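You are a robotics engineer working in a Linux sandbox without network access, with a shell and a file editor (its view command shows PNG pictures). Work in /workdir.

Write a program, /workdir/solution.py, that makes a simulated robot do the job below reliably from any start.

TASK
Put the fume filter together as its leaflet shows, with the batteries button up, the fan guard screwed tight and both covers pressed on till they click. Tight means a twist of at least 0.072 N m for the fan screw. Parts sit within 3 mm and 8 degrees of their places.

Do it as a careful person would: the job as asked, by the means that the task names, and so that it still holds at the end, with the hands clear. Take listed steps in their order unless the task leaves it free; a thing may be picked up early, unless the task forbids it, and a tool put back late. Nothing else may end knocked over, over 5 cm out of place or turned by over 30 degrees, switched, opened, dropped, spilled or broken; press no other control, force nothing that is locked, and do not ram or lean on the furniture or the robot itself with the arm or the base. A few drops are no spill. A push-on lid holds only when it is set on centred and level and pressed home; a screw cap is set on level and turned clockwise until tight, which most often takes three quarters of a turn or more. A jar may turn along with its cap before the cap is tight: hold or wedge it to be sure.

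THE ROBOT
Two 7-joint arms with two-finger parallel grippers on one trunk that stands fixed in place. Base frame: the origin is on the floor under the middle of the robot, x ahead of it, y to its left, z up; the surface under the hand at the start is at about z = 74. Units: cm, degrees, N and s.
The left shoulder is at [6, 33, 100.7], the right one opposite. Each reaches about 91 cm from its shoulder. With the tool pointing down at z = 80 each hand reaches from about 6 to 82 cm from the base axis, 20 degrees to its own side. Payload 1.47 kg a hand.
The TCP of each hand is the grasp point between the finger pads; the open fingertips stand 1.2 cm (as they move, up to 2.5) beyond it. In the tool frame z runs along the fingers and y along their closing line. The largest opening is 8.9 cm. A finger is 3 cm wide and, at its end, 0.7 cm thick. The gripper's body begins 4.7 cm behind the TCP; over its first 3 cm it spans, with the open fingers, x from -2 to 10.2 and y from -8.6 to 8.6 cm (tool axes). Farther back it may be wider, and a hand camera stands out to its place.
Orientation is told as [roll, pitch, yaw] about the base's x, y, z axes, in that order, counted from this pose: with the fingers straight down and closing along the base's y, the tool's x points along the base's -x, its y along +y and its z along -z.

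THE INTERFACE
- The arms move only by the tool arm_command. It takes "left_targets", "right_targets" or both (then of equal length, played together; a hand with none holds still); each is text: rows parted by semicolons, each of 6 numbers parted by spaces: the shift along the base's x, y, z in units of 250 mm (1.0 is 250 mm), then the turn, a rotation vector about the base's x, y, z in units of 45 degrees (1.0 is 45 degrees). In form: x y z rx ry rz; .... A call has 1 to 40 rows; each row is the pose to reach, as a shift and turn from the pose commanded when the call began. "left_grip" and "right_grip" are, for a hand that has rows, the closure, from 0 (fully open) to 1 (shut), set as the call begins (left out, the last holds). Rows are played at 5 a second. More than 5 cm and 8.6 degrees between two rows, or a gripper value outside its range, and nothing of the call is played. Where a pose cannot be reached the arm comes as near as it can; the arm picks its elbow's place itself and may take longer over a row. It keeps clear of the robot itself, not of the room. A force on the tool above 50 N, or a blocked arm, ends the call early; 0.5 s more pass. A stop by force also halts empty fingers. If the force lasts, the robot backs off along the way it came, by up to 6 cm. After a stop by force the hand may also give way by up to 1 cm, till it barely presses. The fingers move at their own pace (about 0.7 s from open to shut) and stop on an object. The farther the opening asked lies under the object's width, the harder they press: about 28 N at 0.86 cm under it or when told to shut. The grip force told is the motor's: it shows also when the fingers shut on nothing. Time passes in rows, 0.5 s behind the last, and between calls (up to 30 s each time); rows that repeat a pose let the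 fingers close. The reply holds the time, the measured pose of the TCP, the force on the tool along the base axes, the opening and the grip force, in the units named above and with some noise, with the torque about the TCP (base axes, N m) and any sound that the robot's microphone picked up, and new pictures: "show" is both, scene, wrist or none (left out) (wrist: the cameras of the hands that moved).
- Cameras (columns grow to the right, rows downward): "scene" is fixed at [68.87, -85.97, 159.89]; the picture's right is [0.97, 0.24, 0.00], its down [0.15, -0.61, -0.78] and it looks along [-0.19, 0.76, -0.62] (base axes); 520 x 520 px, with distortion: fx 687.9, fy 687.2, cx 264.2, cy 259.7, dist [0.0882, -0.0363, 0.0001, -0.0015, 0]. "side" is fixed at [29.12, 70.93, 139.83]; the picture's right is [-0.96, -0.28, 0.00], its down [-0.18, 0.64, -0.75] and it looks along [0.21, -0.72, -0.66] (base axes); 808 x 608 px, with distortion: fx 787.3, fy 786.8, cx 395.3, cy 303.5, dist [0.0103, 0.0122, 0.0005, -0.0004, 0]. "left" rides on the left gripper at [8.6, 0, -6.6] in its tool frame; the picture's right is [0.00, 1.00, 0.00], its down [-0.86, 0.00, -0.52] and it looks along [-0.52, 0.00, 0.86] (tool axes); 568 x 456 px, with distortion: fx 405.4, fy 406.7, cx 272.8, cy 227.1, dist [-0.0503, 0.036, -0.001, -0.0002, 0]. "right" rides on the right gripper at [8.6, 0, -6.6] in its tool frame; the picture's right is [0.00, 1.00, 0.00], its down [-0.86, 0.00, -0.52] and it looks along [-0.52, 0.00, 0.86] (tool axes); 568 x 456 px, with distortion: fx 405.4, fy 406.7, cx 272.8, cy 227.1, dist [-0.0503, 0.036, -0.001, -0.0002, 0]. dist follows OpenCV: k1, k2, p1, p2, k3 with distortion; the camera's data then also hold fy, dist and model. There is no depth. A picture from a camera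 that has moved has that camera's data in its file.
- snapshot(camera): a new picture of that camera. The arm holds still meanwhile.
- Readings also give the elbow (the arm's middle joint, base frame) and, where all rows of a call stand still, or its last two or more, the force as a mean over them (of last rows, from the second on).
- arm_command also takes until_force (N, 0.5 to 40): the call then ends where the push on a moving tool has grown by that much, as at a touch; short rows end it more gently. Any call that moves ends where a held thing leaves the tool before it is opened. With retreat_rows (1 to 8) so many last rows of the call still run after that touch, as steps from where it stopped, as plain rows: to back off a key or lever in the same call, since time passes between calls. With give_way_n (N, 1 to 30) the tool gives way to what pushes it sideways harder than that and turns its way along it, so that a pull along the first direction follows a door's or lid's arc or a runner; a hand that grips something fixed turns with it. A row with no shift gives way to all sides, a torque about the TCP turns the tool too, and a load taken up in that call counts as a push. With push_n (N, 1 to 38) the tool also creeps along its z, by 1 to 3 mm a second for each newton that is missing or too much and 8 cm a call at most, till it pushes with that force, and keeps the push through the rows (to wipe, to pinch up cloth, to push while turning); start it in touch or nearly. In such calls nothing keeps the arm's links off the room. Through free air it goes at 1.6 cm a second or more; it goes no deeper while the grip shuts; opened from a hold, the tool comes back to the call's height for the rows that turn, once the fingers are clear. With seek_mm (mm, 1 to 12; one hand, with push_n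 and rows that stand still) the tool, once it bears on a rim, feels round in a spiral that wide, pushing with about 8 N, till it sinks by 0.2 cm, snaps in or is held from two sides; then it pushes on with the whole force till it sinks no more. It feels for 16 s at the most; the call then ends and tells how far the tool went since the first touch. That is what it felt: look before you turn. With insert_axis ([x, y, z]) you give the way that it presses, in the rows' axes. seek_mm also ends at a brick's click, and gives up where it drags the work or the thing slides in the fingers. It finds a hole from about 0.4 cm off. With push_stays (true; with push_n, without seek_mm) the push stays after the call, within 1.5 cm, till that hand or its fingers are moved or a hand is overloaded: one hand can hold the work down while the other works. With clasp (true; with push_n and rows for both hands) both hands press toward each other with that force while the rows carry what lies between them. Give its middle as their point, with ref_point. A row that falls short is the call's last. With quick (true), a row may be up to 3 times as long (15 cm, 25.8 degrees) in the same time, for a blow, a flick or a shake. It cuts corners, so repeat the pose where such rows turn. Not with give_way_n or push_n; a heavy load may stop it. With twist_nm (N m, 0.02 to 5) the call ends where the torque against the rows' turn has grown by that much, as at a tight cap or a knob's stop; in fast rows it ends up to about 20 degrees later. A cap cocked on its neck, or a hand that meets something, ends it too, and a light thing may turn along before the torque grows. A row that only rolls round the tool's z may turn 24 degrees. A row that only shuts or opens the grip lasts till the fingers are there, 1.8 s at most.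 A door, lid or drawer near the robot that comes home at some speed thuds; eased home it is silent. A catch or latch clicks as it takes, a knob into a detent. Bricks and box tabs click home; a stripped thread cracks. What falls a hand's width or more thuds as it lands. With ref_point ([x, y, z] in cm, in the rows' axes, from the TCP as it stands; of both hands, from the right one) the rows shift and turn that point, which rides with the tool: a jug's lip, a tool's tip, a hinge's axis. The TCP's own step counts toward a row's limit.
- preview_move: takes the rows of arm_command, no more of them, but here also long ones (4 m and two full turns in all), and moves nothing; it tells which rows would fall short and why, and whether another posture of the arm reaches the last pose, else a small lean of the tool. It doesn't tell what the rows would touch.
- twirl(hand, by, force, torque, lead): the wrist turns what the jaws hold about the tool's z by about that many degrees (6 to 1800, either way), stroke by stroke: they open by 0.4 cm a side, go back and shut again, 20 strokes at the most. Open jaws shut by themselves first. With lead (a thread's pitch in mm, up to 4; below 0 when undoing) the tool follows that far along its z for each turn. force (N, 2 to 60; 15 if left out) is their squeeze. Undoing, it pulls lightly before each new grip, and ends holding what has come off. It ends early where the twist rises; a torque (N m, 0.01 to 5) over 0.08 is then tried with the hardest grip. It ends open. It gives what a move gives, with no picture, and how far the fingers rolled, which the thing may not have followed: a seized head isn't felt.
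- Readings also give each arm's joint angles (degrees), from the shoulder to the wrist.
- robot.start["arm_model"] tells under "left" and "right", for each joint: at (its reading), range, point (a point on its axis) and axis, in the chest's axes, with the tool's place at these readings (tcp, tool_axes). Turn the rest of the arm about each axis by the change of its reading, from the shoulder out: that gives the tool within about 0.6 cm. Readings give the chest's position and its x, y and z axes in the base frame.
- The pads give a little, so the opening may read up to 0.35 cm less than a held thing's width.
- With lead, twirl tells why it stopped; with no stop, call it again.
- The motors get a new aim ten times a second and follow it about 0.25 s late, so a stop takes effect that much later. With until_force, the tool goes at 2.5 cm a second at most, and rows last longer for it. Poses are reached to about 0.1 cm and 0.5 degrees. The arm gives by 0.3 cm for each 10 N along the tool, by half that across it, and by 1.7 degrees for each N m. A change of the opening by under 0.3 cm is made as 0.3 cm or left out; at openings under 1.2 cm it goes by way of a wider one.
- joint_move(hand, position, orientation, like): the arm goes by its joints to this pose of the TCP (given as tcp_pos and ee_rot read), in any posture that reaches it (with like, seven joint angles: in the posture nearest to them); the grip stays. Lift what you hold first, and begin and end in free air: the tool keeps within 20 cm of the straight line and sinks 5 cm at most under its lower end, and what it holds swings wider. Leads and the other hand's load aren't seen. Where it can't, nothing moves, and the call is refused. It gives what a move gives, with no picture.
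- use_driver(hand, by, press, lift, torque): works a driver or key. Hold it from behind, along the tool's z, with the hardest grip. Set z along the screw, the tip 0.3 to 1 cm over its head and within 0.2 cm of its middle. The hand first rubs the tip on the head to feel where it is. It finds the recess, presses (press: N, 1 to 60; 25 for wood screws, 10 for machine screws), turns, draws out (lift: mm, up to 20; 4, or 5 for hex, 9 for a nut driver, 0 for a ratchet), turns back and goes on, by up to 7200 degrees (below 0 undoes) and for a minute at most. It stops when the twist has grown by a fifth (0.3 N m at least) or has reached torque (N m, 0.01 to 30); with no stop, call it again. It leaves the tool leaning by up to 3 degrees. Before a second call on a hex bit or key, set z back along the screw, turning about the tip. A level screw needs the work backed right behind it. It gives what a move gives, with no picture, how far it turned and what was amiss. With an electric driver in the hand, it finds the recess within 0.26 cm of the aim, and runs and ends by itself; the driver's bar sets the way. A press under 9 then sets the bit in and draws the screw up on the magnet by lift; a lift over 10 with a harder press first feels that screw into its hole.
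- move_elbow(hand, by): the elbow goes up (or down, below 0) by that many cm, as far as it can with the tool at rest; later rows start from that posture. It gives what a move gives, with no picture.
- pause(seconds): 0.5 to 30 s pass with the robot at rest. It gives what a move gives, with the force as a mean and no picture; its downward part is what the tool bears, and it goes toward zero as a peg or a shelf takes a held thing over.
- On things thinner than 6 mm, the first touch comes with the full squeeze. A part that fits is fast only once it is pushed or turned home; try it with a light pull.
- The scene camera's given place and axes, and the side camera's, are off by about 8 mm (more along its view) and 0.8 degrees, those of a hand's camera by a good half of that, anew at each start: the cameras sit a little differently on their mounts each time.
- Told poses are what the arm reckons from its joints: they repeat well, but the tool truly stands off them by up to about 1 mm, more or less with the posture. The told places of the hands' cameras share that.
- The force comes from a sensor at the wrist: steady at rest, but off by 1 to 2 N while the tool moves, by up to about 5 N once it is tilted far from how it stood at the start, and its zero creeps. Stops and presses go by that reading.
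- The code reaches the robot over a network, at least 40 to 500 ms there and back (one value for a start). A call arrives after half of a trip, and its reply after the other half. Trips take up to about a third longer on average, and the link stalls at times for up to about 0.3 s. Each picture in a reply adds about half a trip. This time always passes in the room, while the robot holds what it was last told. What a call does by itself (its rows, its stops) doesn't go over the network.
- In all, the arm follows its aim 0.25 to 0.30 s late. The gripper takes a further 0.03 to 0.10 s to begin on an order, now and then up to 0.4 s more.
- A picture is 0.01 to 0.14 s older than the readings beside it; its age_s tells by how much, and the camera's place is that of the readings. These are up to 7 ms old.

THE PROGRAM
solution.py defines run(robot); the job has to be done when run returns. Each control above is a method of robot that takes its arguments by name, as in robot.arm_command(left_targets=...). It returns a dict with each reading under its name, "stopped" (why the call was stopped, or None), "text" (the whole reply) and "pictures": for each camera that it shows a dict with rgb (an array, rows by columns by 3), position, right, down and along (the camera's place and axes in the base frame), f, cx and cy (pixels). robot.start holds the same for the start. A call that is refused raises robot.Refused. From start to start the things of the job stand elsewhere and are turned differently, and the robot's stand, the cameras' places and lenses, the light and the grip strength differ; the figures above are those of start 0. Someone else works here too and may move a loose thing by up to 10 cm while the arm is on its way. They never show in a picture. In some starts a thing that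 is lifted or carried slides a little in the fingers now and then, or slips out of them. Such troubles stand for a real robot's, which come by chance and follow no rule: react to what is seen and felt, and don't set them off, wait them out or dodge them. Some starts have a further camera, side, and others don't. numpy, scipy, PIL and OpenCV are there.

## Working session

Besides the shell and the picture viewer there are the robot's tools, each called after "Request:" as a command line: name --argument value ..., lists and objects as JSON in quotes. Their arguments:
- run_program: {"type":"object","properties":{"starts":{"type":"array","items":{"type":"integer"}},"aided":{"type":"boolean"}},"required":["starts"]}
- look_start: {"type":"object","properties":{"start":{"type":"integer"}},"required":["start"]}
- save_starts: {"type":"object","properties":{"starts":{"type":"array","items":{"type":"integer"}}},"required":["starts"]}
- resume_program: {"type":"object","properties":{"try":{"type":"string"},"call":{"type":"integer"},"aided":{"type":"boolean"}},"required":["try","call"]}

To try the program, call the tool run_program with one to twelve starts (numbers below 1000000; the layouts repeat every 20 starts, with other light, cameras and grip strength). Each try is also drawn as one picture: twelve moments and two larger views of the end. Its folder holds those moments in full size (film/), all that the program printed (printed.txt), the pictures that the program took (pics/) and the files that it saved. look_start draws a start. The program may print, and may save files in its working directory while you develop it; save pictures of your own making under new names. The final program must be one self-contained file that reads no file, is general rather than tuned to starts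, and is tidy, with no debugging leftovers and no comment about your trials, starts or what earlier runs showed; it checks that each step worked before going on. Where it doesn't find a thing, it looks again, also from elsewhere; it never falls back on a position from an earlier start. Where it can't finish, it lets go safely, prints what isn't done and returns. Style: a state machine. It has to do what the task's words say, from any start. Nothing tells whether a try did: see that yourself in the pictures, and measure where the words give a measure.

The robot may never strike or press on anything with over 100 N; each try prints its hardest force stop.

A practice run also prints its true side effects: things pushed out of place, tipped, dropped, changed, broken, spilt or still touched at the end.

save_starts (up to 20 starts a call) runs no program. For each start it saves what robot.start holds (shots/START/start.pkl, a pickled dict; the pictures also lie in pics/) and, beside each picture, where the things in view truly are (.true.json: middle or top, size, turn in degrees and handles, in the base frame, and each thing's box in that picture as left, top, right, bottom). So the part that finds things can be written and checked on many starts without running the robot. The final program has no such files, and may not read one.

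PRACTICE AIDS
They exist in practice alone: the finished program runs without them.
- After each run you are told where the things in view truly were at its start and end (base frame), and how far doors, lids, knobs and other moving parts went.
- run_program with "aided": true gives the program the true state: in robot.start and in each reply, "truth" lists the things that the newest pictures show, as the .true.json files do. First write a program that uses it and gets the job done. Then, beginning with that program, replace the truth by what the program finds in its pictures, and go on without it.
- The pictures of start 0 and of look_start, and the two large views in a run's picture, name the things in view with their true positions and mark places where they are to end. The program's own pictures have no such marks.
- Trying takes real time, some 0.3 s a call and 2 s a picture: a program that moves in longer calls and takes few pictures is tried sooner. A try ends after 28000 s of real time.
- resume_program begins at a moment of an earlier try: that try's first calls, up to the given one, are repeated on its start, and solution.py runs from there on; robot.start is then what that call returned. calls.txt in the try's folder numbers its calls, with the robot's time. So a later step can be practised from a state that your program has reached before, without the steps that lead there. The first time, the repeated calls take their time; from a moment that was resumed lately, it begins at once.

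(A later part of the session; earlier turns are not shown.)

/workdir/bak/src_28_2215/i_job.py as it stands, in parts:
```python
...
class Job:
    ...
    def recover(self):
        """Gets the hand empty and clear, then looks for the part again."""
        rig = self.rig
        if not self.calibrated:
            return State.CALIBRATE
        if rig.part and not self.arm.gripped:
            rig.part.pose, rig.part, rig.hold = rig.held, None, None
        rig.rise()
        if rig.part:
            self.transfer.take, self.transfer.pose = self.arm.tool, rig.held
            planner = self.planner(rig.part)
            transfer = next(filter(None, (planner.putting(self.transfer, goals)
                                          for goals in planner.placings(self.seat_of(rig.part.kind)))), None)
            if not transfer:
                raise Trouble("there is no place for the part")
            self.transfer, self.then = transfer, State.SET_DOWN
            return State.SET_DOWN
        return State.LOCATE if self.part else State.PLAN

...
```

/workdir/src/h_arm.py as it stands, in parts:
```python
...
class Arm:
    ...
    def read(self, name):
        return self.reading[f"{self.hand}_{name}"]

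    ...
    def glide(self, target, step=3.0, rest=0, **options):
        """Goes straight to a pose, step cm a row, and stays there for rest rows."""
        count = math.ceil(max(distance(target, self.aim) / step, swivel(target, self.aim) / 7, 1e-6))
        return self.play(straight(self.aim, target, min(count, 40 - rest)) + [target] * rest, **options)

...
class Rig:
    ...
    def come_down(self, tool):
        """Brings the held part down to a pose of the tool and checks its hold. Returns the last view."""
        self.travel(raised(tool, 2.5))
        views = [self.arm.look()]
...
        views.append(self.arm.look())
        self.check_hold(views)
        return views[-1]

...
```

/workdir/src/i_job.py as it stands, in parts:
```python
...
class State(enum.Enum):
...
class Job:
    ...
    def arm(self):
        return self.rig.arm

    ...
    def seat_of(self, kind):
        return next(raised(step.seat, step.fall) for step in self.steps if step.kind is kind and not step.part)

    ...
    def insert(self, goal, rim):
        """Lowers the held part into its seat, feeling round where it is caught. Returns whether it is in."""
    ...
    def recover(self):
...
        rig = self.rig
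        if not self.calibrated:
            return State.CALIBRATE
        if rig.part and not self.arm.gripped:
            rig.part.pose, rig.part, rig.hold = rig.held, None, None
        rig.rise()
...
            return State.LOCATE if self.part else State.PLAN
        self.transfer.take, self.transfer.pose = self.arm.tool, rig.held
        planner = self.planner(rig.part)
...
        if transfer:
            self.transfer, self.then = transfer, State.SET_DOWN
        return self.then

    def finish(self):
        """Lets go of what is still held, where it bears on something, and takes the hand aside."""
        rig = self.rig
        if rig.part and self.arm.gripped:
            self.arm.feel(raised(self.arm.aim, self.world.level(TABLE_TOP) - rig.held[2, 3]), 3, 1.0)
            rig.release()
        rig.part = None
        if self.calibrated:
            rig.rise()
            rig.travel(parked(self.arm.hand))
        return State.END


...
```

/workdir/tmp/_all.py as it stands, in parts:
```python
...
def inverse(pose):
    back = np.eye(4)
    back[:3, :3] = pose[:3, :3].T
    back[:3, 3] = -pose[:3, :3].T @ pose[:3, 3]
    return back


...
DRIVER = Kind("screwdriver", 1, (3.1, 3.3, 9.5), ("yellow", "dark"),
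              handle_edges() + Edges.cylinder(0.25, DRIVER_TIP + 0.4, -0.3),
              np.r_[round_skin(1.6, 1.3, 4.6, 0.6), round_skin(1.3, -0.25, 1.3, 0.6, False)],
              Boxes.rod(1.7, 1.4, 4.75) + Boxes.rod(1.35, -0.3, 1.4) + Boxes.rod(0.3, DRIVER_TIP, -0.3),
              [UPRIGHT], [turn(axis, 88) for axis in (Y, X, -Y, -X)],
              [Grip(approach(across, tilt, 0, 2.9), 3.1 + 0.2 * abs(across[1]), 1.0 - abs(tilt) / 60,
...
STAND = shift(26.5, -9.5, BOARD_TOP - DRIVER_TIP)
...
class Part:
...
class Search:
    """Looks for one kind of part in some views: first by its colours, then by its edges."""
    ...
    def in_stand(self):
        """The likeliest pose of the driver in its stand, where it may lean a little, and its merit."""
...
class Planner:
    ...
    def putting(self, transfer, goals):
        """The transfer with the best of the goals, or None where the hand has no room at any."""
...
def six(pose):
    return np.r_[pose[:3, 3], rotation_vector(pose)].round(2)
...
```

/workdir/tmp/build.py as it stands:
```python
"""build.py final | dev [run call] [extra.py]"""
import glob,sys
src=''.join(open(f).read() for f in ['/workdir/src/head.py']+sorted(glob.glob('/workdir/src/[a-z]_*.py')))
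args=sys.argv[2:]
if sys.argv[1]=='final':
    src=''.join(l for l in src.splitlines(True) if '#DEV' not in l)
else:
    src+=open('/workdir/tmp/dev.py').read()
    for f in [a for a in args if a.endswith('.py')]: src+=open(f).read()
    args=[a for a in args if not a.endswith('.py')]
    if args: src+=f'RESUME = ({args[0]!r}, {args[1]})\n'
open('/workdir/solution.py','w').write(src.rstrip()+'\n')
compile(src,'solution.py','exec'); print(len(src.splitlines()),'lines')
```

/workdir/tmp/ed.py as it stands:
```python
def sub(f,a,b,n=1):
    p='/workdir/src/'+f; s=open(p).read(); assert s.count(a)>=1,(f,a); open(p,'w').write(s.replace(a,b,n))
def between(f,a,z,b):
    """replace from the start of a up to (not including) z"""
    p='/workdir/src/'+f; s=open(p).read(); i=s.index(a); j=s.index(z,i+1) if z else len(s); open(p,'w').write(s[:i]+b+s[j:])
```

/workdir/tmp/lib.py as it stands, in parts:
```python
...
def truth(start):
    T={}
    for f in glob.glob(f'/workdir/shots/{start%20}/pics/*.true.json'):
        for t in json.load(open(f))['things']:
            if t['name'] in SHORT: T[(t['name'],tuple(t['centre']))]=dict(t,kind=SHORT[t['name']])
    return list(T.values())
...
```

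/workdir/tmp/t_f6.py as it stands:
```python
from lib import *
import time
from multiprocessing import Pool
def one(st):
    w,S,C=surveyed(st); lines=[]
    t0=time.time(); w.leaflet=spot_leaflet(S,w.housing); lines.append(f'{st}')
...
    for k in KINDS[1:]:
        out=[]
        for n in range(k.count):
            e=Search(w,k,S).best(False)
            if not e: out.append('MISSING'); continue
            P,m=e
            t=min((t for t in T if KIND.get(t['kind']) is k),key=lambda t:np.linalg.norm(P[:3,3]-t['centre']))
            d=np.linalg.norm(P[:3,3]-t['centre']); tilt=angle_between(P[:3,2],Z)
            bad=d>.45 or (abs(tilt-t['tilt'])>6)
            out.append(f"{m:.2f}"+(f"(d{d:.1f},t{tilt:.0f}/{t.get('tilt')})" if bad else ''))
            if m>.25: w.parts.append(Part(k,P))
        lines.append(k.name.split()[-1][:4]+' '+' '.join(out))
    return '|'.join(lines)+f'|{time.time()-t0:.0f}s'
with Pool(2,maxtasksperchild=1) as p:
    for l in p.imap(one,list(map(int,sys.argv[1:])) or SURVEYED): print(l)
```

```bash
cd /workdir && python3 - <<'E'
import sys; sys.path.insert(0,'/workdir/tmp')
from ed import *
sub('h_arm.py','self.arm.glide(tool, 1.0, rest=1)','self.arm.glide(tool, 1.0, until_force=5)')
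between('i_job.py','''        if rig.part:
            self.transfer.take''','    def finish','''        if not rig.part:
            return State.LOCATE if self.part else State.PLAN
        self.transfer.take, self.transfer.pose = self.arm.tool, rig.held
        planner = self.planner(rig.part)
        placings = () if rig.part.kind is DRIVER else planner.placings(self.seat_of(rig.part.kind))
        transfer = next(filter(None, (planner.putting(self.transfer, goals) for goals in placings)), None)
        if transfer:
            self.transfer, self.then = transfer, State.SET_DOWN
        return self.then

''')
sub('i_job.py','"""Gets the hand empty and clear, then looks for the part again."""','"""Sets a held part down for a new grip, where that can be done; else looks for the part again."""')
s=open('/workdir/tmp/t_f6.py').read()
s=s.replace("    w.parts.append(Part(DRIVER,w.housing@STAND,True)); T=truth(st)","    P,m=Search(w,DRIVER,S).in_stand(); lines.append(f'drv {m:.2f} {six(inverse(w.housing@STAND)@P)[[3,4,5]].round()}'); w.parts.append(Part(DRIVER,P,True)); T=truth(st)")
open('/workdir/tmp/t_f6.py','w').write(s)
E
python3 tmp/build.py dev && cd tmp && OMP_NUM_THREADS=1 timeout 560 python3 t_f6.py
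```

```text
2368 lines
0|drv 0.55 [1. 1. 3.]|fan 0.86|cove 0.81|cove 0.83|guar 0.93|batt 0.61 0.58|cart 0.78 0.77|filt 0.73|scre 0.75 0.67|9s
1|drv 0.54 [-0.  1. 97.]|fan 0.74|cove 0.81|cove 0.70|guar 0.64|batt 0.65 0.74|cart 0.77 0.57|filt 0.73|scre 0.84 0.78|21s
2|drv 0.54 [-0.  0.  4.]|fan 0.79|cove 0.74|cove 0.26(d2.4,t71/12)|guar 0.94|batt 0.69 0.57|cart 0.88 0.79|filt 0.72|scre 0.87 0.84|11s
3|drv 0.50 [-0.  0.  4.]|fan 0.74|cove 0.68|cove 0.83|guar 0.91|batt 0.60 0.61|cart 0.78 0.87|filt 0.73|scre 0.68 0.85|9s
4|drv 0.58 [ 0.  0. 14.]|fan 0.86|cove 0.79|cove 0.82|guar 0.89|batt 0.70 0.67|cart 0.68 0.78|filt 0.79|scre 0.66 0.77|8s
5|drv 0.55 [-0.  0.  7.]|fan 0.80|cove 0.76|cove 0.79|guar 0.93|batt 0.64 0.55|cart 0.75 0.82|filt 0.67|scre 0.90 0.77|11s
6|drv 0.53 [0. 0. 3.]|fan 0.82|cove 0.83|cove 0.71|guar 0.75|batt 0.71 0.60|cart 0.84 0.66|filt 0.68|scre 0.84 0.69(d0.4,t84/90)|15s
7|drv 0.53 [ 0.  0. 16.]|fan 0.78|cove 0.74|cove 0.77|guar 0.79|batt 0.72 0.57|cart 0.86 0.77|filt 0.63|scre 0.92 0.77|9s
8|drv 0.56 [-0.  1.  7.]|fan 0.62|cove 0.51|cove 0.64|guar 0.69|batt 0.51 0.49|cart 0.49 0.36|filt 0.70|scre 0.76 0.67(d12.5,t21/83)|32s
9|drv 0.50 [ 0. -0. 10.]|fan 0.72|cove 0.75|cove 0.60|guar 0.93|batt 0.65 0.59|cart 0.81 0.62|filt 0.72|scre 0.71 0.78|9s
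12|drv 0.48 [-0. -0.  9.]|fan 0.70|cove 0.75|cove 0.86|guar 0.77|batt 0.63 0.59|cart 0.85 0.76|filt 0.70|scre 0.79 1.06|19s
13|drv 0.56 [-0.  0.  3.]|fan 0.77|cove 0.67|cove 0.76|guar 0.88|batt 0.58 0.53|cart 0.79 0.39|filt 0.69|scre 0.89 0.64|18s
14|drv 0.53 [-0.  0.  9.]|fan 0.77|cove 0.75|cove 0.85|guar 0.90|batt 0.72 0.66|cart 0.86 0.83|filt 0.80|scre 0.77 0.69(d0.5,t84/83)|16s
15|drv 0.60 [0. 0. 5.]|fan 0.76|cove 0.77|cove 0.77|guar 0.92|batt 0.65 0.46|cart 0.63 0.68|filt 0.76|scre 0.88 0.76(d0.4,t84/64)|9s
16|drv 0.51 [0. 0. 3.]|fan 0.78|cove 0.90|cove 0.55(d0.2,t97/19)|guar 0.66|batt 0.67 0.64|cart 0.86 0.75|filt 0.73|scre 0.88 0.63|16s
17|drv 0.50 [ 0.  0. 10.]|fan 0.80|cove 0.84|cove 0.85|guar 0.84|batt 0.67 0.56|cart 0.71 0.69|filt 0.70|scre 0.79 0.75|15s
18|drv 0.59 [-0.  0.  5.]|fan 0.75|cove 0.84|cove 0.82|guar 0.71|batt 0.74 0.63|cart 0.90 0.38(d1.4,t90/90)|filt 0.68|scre 0.75 0.79|14s
19|drv 0.57 [-0.  0.  4.]|fan 0.82|cove 0.89|cove 0.60|guar 0.89|batt 0.74 0.57|cart 0.77 0.71|filt 0.80|scre 0.67(d0.2,t68/83) 0.73|18s
```

```bash
cd /workdir && ls && ls src tmp bak runs | head -150 && wc -l src/*.py solution.py
```

```text
bak
pics
runs
shots
solution.py
src
start0
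tmp
bak:
src_282039
src_28_1956
src_28_2215

runs:
002_start16
003_start16
004_start4
005_start4
006_start8
007_start11
008_start14
008_start18
008_start5
009_start4
009_start9
010_start4
011_start4
012_start4
013_start4
014_start4
015_start4
016_start4
017_start4
018_start4
019_start4
020_start0
020_start1
020_start2
020_start3
020_start4
020_start5
020_start6
020_start7
020_start8
020_start9
021_start12
021_start13
021_start14
021_start15
021_start16
021_start17
021_start18
021_start19
022_start0
022_start13
022_start4
022_start9

src:
a_geometry.py
b_robot_model.py
c_vision.py
d_things.py
e_calibration.py
f_search.py
g_planning.py
h_arm.py
head.py
i_job.py

tmp:
_all.py
base.py
build.py
cal.pkl
cal2.pkl
cal8.pkl
cam.py
collect.py
dev.py
ed.py
exp1.py
fing.py
fit_housing.py
insp.py
kin.py
lg.sh
lib.py
m.png
mont.py
o.png
o1.png
o2.png
opt.py
ov.py
pnp.py
rp.py
run1.py
run2.py
run3.py
survey_run.py
t1.py
t_b1.py
t_b2.py
t_blk.py
t_cal.py
t_col.py
t_creep.py
t_d1.py
t_d2.py
t_d3.py
t_f4.py
t_f5.py
t_f6.py
t_fing.py
t_fing2.py
t_fing3.py
t_lay.py
t_m1.py
t_m2.py
t_m3.py
t_m4.py
t_p.py
t_plan.py
t_plan2.py
t_s1.py
t_s2.py
t_s3.py
t_s4.py
t_s5.py
t_scr.py
t_spot.py
t_v.py
t_v2.py
t_v3.py
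world_0.pkl
world_1.pkl
world_12.pkl
world_13.pkl
world_14.pkl
world_15.pkl
world_16.pkl
world_17.pkl
world_18.pkl
world_19.pkl
world_2.pkl
world_3.pkl
world_4.pkl
world_5.pkl
world_6.pkl
world_7.pkl
world_8.pkl
world_9.pkl
   155 src/a_geometry.py
   102 src/b_robot_model.py
   348 src/c_vision.py
   212 src/d_things.py
   115 src/e_calibration.py
   373 src/f_search.py
   270 src/g_planning.py
   244 src/h_arm.py
    13 src/head.py
   461 src/i_job.py
  2368 solution.py
  4661 total
```

```bash
cd /workdir && cat src/i_job.py
```

```text
# --------------------------------------------------------------------------- the job

@dataclass(eq=False)
class Step:
    """A part goes into its seat, which is given in the housing's frame."""
    kind: Kind
    seat: np.ndarray
    entry: float       # how far over its seat the part meets the rim
    fall: float = 0.0  # how far over its seat it is let go
    part: Part = None  # the part, once it is in the seat
    tight: bool = False


def leaflet_steps():
    return ([Step(BATTERY, shift(WELL_X, side * WELL_Y, -0.6), 3.6) for side in (1, -1)]
            + [Step(kind, shift(x, 0, -0.6), 3.6) for kind, (x, _) in zip((FILTER, CARTRIDGE, CARTRIDGE), SLOTS)]
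            + [Step(FAN, shift(FAN_X, 0, 0.7), 0.4), Step(GUARD, shift(FAN_X, 0, 1.28), 0.57)]
            + [Step(SCREW, shift(FAN_X, side * SCREW_Y, 1.3), 1.73, 1.0) for side in (1, -1)]
            + [Step(DRIVER, STAND, 3.0), Step(BLUE_COVER, shift(-2.1, 0, 1.2), 2.0),
               Step(GREEN_COVER, shift(WELL_X, 0, 1.2), 2.0)])


class State(enum.Enum):
    CALIBRATE = enum.auto()
    SURVEY = enum.auto()
    PLAN = enum.auto()
    TAKE = enum.auto()
    DRIVE = enum.auto()
    FIT = enum.auto()
    PRESS = enum.auto()
    CHECK = enum.auto()
    SET_DOWN = enum.auto()
    LOCATE = enum.auto()
    RECOVER = enum.auto()
    FINISH = enum.auto()
    END = enum.auto()


FIRST_LOOKS = ((55, -6, 32), (55, -6, 42), (55, -18, 36), (55, 8, 36), (44, 0, 36))
CALIBRATION_VIEWS = ((90, 31, 28), (0, 0, 20), (90, 0, 18), (90, 31, 19), (180, 15, 20), (270, 0, 18))
SURVEY_ATTITUDES = ((90, 31), (0, 5), (90, 0))
PECKS = 0.13 * np.array([(1, 0), (-1, 0), (0.3, 1), (-0.3, -1), (2, 0), (-2, 0), (-1, 1), (1, -1)])
COVERS = (BLUE_COVER, GREEN_COVER)
MOST_SETBACKS = 10  # for each step
TIGHTENING = 0.11   # N m
TIGHT_TIP = 2.0     # the height of the driver's tip in a screw that is all the way down


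class Job:
    """The state machine: each state is a method that returns the next state."""

    def __init__(self, robot):
        self.robot, self.world = robot, World()
        self.rig = Rig(robot, self.world)
        self.steps = leaflet_steps()
        self.state = State.CALIBRATE
        self.calibrated = False
        self.surveys = self.setbacks = 0
        self.part = self.transfer = self.then = None  # what is being moved, how, and to what end

    @property
    def arm(self):
        return self.rig.arm

    @property
    def step(self):
        return next((step for step in self.steps if not step.part), None)

    @property
    def loose_screws(self):
        return [step for step in self.steps if step.kind is SCREW and not step.tight]

    def planner(self, part):
        return Planner(self.world, part, {hand: arm.aim for hand, arm in self.rig.arms.items()})

    def run(self):
        while self.state is not State.END:
            checkpoint(self)  #DEV
            try:
                self.state = getattr(self, self.state.name.lower())()
            except (Trouble, self.robot.Refused) as trouble:
                print(f"{self.state.name.lower()}, {self.step.kind.name if self.step else 'end'}: {trouble}")
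                note("TROUBLE", trouble)  #DEV
                self.setbacks += 1
                self.state = State.RECOVER
            if self.setbacks > MOST_SETBACKS and self.state is not State.END:
                self.state = State.FINISH if self.setbacks <= MOST_SETBACKS + 3 else State.END
        self.report()

    def report(self):
        undone = [step.kind.name for step in self.steps if not step.part]
        undone += ["tightening a screw"] * len(self.loose_screws)
        print("Not done: " + ", ".join(undone) if undone else "The fume filter is put together.")

    # ----- finding things

    def calibrate(self):
        """Finds the housing, and from it how the cameras and fingers of both hands sit."""
        world, rig = self.world, self.rig
        for hand in reversed(HANDS):
            rig.arms[hand].set_opening(OPEN)
            rig.arms[hand].swing(parked(hand))
        rig.arm = rig.arms["right"]
        x, y, away = FIRST_LOOKS[self.setbacks % len(FIRST_LOOKS)]
        self.arm.swing(aimed_at(facing("right", 90, 31), np.array([x, y, DECK]), away))
        housing, match = spot_housing(self.arm.look())
        if match < 0.4:
            raise Trouble("the housing is not seen")
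        world.housing, world.leaflet = housing, housing @ shift(0, 13.5, TABLE_TOP) @ turn(X, LEAFLET_SLOPE)
        for hand in HANDS:
            mount = rig.arms[hand].mount = Mount()
            poses = [aimed_at(facing(hand, yaw, pitch), world.housing[:3, 3], away + self.setbacks)
                     for yaw, pitch, away in CALIBRATION_VIEWS]
            poses = [pose for pose in poses if Space(world, hand).room(pose, OPEN) > 0.3]
            housing = calibrate(rig.views_from(hand, poses), world.housing) if poses else None
            if housing is None:
                raise Trouble("the housing is not seen clearly")
            if hand == "right":
                world.housing = housing
            mount.base = world.housing @ inverse(housing)
        self.calibrated, self.setbacks = True, 0
        return State.SURVEY

    def survey(self):
        """Looks over the whole bench, each time from other places, and takes stock of the loose parts."""
        world, rig, views = self.world, self.rig, []
        yaw, pitch = SURVEY_ATTITUDES[self.surveys % len(SURVEY_ATTITUDES)]
        end = 30 + 3 * (self.surveys % 4)
        for hand in sorted(HANDS, key=lambda hand: hand != self.arm.hand):
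            spots = [(-SIDE[hand] * x, y, BOARD_TOP) for y, xs in ((4, (2, 16, end)), (-13, (end, 16, 2)))
                     for x in xs]
            poses = [rig.outlook(hand, yaw, pitch, spot, 28) for spot in place(world.housing, spots)]
            views += rig.views_from(hand, [pose for pose in poses if pose is not None])
        if self.surveys:
            world.follow(views, None, Boxes(), FAR)
        elif (foot := spot_leaflet(views, world.housing)) is not None:
            world.leaflet = foot
        self.surveys += 1
        world.parts = [part for part in world.parts if part.fitted]
        for kind in KINDS:
            self.take_stock(kind, views)
        if not world.loose(self.step.kind):
            self.part = None
            raise Trouble("the part is not found")
        return State.PLAN

    def take_stock(self, kind, views):
        """Finds the parts of a kind in the views; a doubtful find is looked at from close by."""
        world, shunned = self.world, []
        if kind is DRIVER and not any(part.kind is DRIVER for part in world.parts):
            pose, merit = Search(world, kind, views).in_stand()
            note("driver", six(inverse(world.housing) @ pose), merit)  #DEV
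            if merit > 0.3:
                world.parts.append(Part(kind, pose))
        thorough = self.surveys > 1 and kind is self.step.kind
        while sum(part.kind is kind for part in world.parts) < kind.count and len(shunned) < 3:
            found = Search(world, kind, views).best(thorough or bool(shunned), shunned)
            if not found or found[1] < 0.15:
                return
            note("found", kind.name, six(inverse(world.housing) @ found[0]), round(found[1], 2))  #DEV
            part = Part(kind, found[0])
            world.parts.append(part)
            if not (found[1] > 0.5 and world.stands_plainly(part) or self.inspect(part)):
                world.parts.remove(part)
                shunned.append(found[0])

    def inspect(self, part, away=19):
        """Looks for a part round its last known place, from several sides. Returns whether it is found."""
        for _ in range(3):
            point = part.pose[:3, 3]
            views = self.rig.views_of(point, away)
            search = Search(self.world, part.kind, views, part)
            found = views and search.near(point)
            note("inspect", part.kind.name, found and (six(inverse(self.world.housing) @ found[0]), round(found[1], 2)))  #DEV
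            if not found or found[1] < (0.4 if away < 25 else 0.25):
                return False
            part.pose = search.righted(found[0], views)
            for view in views: show(view, part.kind.edges, part.pose, "inspect")  #DEV
            if away < 25 and np.linalg.norm(part.pose[:3, 3] - point) < 5:
                return True
            away = 19
        return False

    def locate(self):
        """Finds the part in hand again: in its seat, near its last place, or by a new survey."""
        world, part = self.world, self.part
        seat = world.housing @ self.step.seat
        if part.kind is self.step.kind and distance(part.pose, seat) < 8:
            if self.is_seated(self.rig.views_of(place(seat, part.kind.size[2] / 2 * Z))):
                return State.PRESS if part.kind in COVERS and not self.step.tight else self.step_done()
        x, y, _ = part.pose[:3, 3]
        part.pose = placed_at(part.pose, (x, y, world.floor(part.pose[None, :3, 3], part)[0] + 1))
        return State.PLAN if self.inspect(part) or self.inspect(part, 32) else State.SURVEY

    def is_seated(self, views):
        """Whether the views show the part in the step's seat; if so, its pose is set to that."""
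        if not views:
            return False
        kind, seat = self.part.kind, self.world.housing @ self.step.seat
        search = Search(self.world, kind, views, self.part)
        if kind is SCREW:
            seated = not any(looks_empty(view, self.screw_hole(seat)) for view in views)
        elif kind is DRIVER:
            seat, merit = search.in_stand()
            seated = merit > 0.3
            note("seated?", six(inverse(self.world.housing) @ seat), round(merit, 2))  #DEV
        else:
            pose, merit = search.fitted(seat, views, (0.1, 0.1, 0.3, 1.5, 1.5, 1.5))
            seated = merit > 0.4 and distance(pose, seat) < 0.3 + 0.2 * (kind in COVERS) and swivel(pose, seat) < 5
            note("seated?", six(inverse(seat) @ pose), round(merit, 2)); show(views[0], kind.edges, pose, "seat")  #DEV
        if seated:
            self.part.pose = seat
        return seated

    def screw_hole(self, near, view=None):
        """The top of the guard's hole that is nearest to a pose, as a view shows it if one is given."""
        guard = next(part for part in self.world.parts if part.kind is GUARD)
        if view:
            fit = fit_pose([view], GUARD.edges, guard.pose, (0.15, 0.15, 0.03, 0.2, 0.2, 1), NEAR,
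                           self.world.screens(guard) + self.rig.load.at(view.tool).grown(0.1))
            note("guard", six(inverse(guard.pose) @ fit.pose), round(fit.share, 2), fit.count); show(view, GUARD.edges, fit.pose, "guard")  #DEV
        pose = fit.pose if view and fit.share > 0.4 else guard.pose
        holes = place(pose, [(0, side * SCREW_Y, GUARD.size[2] / 2) for side in (1, -1)])
        return min(holes, key=lambda hole: np.linalg.norm(hole - near[:3, 3]))

    # ----- moving a part

    def plan(self):
        """Picks a transfer: into the seat, else to a better place, else of a neighbour out of the way."""
        step = self.step
        if step is None:
            return State.FINISH
        planners = [self.planner(part) for part in self.world.loose(step.kind)]
        if not planners:
            return State.SURVEY
        self.part, goal = planners[0].part, raised(step.seat, step.fall)
        self.transfer, self.then = None, State.DRIVE
        if step.kind is DRIVER and self.loose_screws:
            self.transfer = planners[0].driving([screw.part.pose for screw in self.loose_screws])
        if not self.transfer:
            self.transfer, self.then = cheapest(planner.fitting(goal) for planner in planners), State.FIT
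        if not self.transfer:
            near = [part for part in self.world.parts if not part.fitted and part.kind not in (step.kind, DRIVER)
                    and distance(part.pose, self.part.pose) < 14]
            planners += map(self.planner, sorted(near, key=lambda part: distance(part.pose, self.part.pose)))
            stagings = (planner.staging(self.seat_of(planner.kind)) for planner in planners)
            self.transfer, self.then = next(filter(None, stagings), None), State.SET_DOWN
        if not self.transfer:
            raise Trouble("there is no way to take the part")
        self.part = self.transfer.part
        t = self.transfer; note("plan", self.part.kind.name, t.hand, self.then.name, "tilt", round(t.grip.tilt), "w", t.grip.width, round(t.opening, 1), "cost", round(t.cost, 2), six(inverse(self.world.housing) @ t.pose), six(t.goal))  #DEV
        return State.TAKE

    def seat_of(self, kind):
        return next(raised(step.seat, step.fall) for step in self.steps if step.kind is kind and not step.part)

    def sight(self, slack):
        """Looks at the part that is to be taken, and moves the grip along with it."""
        transfer, view = self.transfer, self.arm.look()
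        pose, merit = Search(self.world, self.part.kind, [view], self.part).track(transfer.pose, [view])
        note("sight", six(shift(*-transfer.pose[:3, 3]) @ pose @ inverse(transfer.pose) @ shift(*transfer.pose[:3, 3])), round(merit, 2)); show(view, self.part.kind.edges, pose, "sight")  #DEV
        if merit < (0.3 if self.part.kind is DRIVER else 0.4) or distance(pose, transfer.pose) > slack:
            raise Trouble("the part is not where it was")
        transfer.take = pose @ inverse(transfer.pose) @ transfer.take
        transfer.pose = self.part.pose = pose

    def take(self):
        """Goes to the part by sight, grips it and lifts it."""
        transfer, rig, planner = self.transfer, self.rig, self.planner(self.part)
        rig.use(transfer.hand)
        arm = self.arm
        arm.set_opening(transfer.opening)
        rig.travel(planner.hover(transfer.take, transfer.opening))
        self.sight(1.0)
        if planner.room_to_take(transfer.hand, transfer.take, transfer.grip.width, transfer.opening) < 0.08:
            self.setbacks += 0.5
            return State.PLAN
        self.world.mishaps.append(transfer.take)
        if arm.feel(raised(transfer.take, 0.5), 4, 1.0):
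            raise Trouble("the fingers met something")
        self.sight(0.4)
        if self.part.kind is SCREW:  # it is so low that the fingertips have to touch what it lies on
            arm.steer(raised(transfer.take, 0.3), 2)
            if arm.feel(raised(arm.aim, -0.6), 2, 0.15):
                transfer.pose = raised(transfer.pose, arm.tool[2, 3] - transfer.take[2, 3])
        else:
            arm.steer(transfer.take, 1, until_force=4)
        note("at take", six(inverse(transfer.take) @ arm.tool))  #DEV
        rig.grasp(transfer)
        self.world.mishaps.clear()
        arm.glide(raised(arm.aim, 4.0 if self.part.kind is DRIVER else 3.0), 1.5)
        return self.then

    def set_down(self):
        """Stands the held part on a free place."""
        rig = self.rig
        goal = self.world.housing @ self.transfer.goal
        rig.come_down(rig.carrying(goal, 1.5))
        self.arm.glide(rig.carrying(goal, 0.8), 1.0, until_force=3)
        rig.lower(goal, 2)
        rig.release()
        self.setbacks += 0.5
        rig.rise()
        return State.PLAN if self.inspect(self.part) else State.LOCATE

    def aim_point(self, view):
        """The pose at which the held part is to be let go, as a view from over the seat shows it."""
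        world, step = self.world, self.step
        if step.kind is not DRIVER:
            world.follow([view], self.part, self.rig.load.at(view.tool).grown(0.1))
        goal = world.housing @ self.transfer.goal
        if step.kind is SCREW:
            goal = placed_at(goal, self.screw_hole(goal, view) + (step.fall - step.entry - SCREW_TIP) * Z)
        return goal

    def fit(self):
        """Brings the held part over its seat, aims by sight, lowers it by feel and lets go."""
        rig, arm, step = self.rig, self.arm, self.step
        rim = step.entry - step.fall
        for _ in range(2):
            view = rig.come_down(rig.carrying(self.world.housing @ self.transfer.goal, rim + 1.0))
            if not rig.hold_seen:
                raise Trouble("the part is not seen in the fingers")
            goal = self.aim_point(view)
            if Space(self.world, arm.hand, self.part).room(rig.carrying(goal, 0.3), arm.width) < 0:
                raise Trouble("the part has slid too far in the fingers")
            arm.steer(rig.carrying(goal, rim + 0.25))
            note("aimed", six(shift(*-goal[:3, 3]) @ rig.held @ inverse(goal) @ shift(*goal[:3, 3])))  #DEV
            arm.sounds = ""
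            if self.insert(goal, rim):
                step.tight = step.kind in COVERS and arm.press((12, 22))
                rig.release()
                return State.PRESS if step.kind in COVERS and not step.tight else State.CHECK
            arm.glide(raised(arm.aim, goal[2, 3] + rim + 1.0 - rig.held[2, 3]), 1.0)
        raise Trouble("the part does not go in")

    def insert(self, goal, rim):
        """Lowers the held part into its seat, feeling round where it is caught. Returns whether it is in."""
        rig, arm, kind = self.rig, self.arm, self.part.kind
        enough = 0.6 if kind in COVERS else 0.25  # a cover stops short, on its catch
        ahead = frame(Z, np.cross(Z, arm.tool[:3, 2]) + 1e-9)[:3, :2]
        for peck in PECKS if kind is SCREW else ():  # dragged over the guard, it would turn in the fingers
            if rig.lower(goal, 2) < enough:
                return True
            arm.look()  #DEV
            arm.glide(raised(arm.aim, 0.5), 0.5)
            arm.steer(rig.carrying(shift(*ahead @ peck) @ goal, rim + 0.2), 2)
            note("peck", six(shift(*-goal[:3, 3]) @ rig.held @ inverse(goal) @ shift(*goal[:3, 3])))  #DEV
        if rig.lower(goal, 3) < enough:
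            return True
        arm.look()  #DEV
        arm.play([arm.aim], push_n=3 if kind is SCREW else 8, seek_mm=2.5)
        note("sought", six(shift(*-goal[:3, 3]) @ rig.held @ inverse(goal) @ shift(*goal[:3, 3])), arm.reading["text"].split("chest axes")[1][70:])  #DEV
        return rig.lower(goal, 3) < enough

    def press(self):
        """Presses a cover that has not clicked yet, with the shut fingers on its middle."""
        rig, arm = self.rig, self.arm
        top = place(self.world.housing @ self.step.seat, self.part.kind.size[2] / 2 * Z)
        pose = placed_at(facing(arm.hand, 90), top + fingertip(0) * Z)
        rig.rise()
        arm.set_opening(0)
        rig.travel(raised(pose, 3))
        arm.sounds = ""
        arm.feel(raised(pose, -0.5), 3)
        self.step.tight = arm.press((12, 25, 38)) or arm.tool[2, 3] - pose[2, 3] < 0.1
        arm.glide(raised(pose, 6), 2.0)
        arm.set_opening(OPEN)
        if not self.step.tight:
            raise Trouble("the cover does not click")
        return State.CHECK

    def check(self):
        """Sees whether the part that was let go is in its seat."""
        if not self.is_seated([self.arm.look()]):
            raise Trouble("the part is not seen in its seat")
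        return self.step_done()

    def step_done(self):
        if self.part.kind is DRIVER and self.loose_screws:
            self.setbacks += 1
            for step in self.loose_screws:
                hole = self.screw_hole(step.part.pose)
                if any(looks_empty(view, hole) for view in self.rig.views_of(hole)):
                    self.world.parts.remove(step.part)
                    step.part = None
        else:
            self.part.fitted, self.step.part, self.setbacks = True, self.part, 0
        self.part = self.transfer = None
        return State.PLAN

    # ----- screws

    def drive(self):
        """Tightens the screws with the driver in the hand; it then goes back into its stand."""
        for step in self.loose_screws:
            step.tight = self.tighten(step.part.pose)
        return State.FIT

    def tighten(self, screw):
        """Drives the screw at a pose. Returns whether it ends all the way down and tight."""
        rig, arm, world = self.rig, self.arm, self.world
        head = place(screw, -SCREW_TIP * Z)
        attitude = self.planner(self.part).driving_attitude(arm.hand, head, rig.hold)
        if attitude is None:
            return False

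        def tip_at(point):
            return placed_at(attitude, point - attitude[:3, :3] @ place(rig.hold, DRIVER_TIP * Z))

        view = rig.come_down(tip_at(head + 2 * Z))
        if not rig.hold_seen or angle_between(rig.hold[:3, 2], -Z) > 3:
            return False
        world.follow([view], self.part, rig.load.at(view.tool).grown(0.1))
        arm.steer(tip_at(np.r_[self.screw_hole(screw, view)[:2], head[2] + 0.6]))
        for _ in range(3):
            stopped = arm.call("use_driver", hand=arm.hand, by=3600, press=10, lift=4, torque=TIGHTENING)
            arm.commanded = arm.told
            note(arm.reading["text"].split("chest axes")[1][70:], "tip", place(inverse(self.world.housing) @ rig.held, DRIVER_TIP * Z))  #DEV
            if stopped:
                break
        down = place(rig.held, DRIVER_TIP * Z)[2] < world.level(TIGHT_TIP + 0.3)
        arm.glide(raised(arm.aim, 3.0), 1.0)
        return down and "twist has grown" in (stopped or "")

    # ----- setbacks and the end

    def recover(self):
        """Sets a held part down for a new grip, where that can be done; else looks for the part again."""
        rig = self.rig
        if not self.calibrated:
            return State.CALIBRATE
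        if rig.part and not self.arm.gripped:
            rig.part.pose, rig.part, rig.hold = rig.held, None, None
        rig.rise()
        if not rig.part:
            return State.LOCATE if self.part else State.PLAN
        self.transfer.take, self.transfer.pose = self.arm.tool, rig.held
        planner = self.planner(rig.part)
        placings = () if rig.part.kind is DRIVER else planner.placings(self.seat_of(rig.part.kind))
        transfer = next(filter(None, (planner.putting(self.transfer, goals) for goals in placings)), None)
        if transfer:
            self.transfer, self.then = transfer, State.SET_DOWN
        return self.then

    def finish(self):
        """Lets go of what is still held, where it bears on something, and takes the hand aside."""
        rig = self.rig
        if rig.part and self.arm.gripped:
            self.arm.feel(raised(self.arm.aim, self.world.level(TABLE_TOP) - rig.held[2, 3]), 3, 1.0)
            rig.release()
        rig.part = None
        if self.calibrated:
            rig.rise()
            rig.travel(parked(self.arm.hand))
        return State.END


def run(robot):
    Job(robot).run()
```

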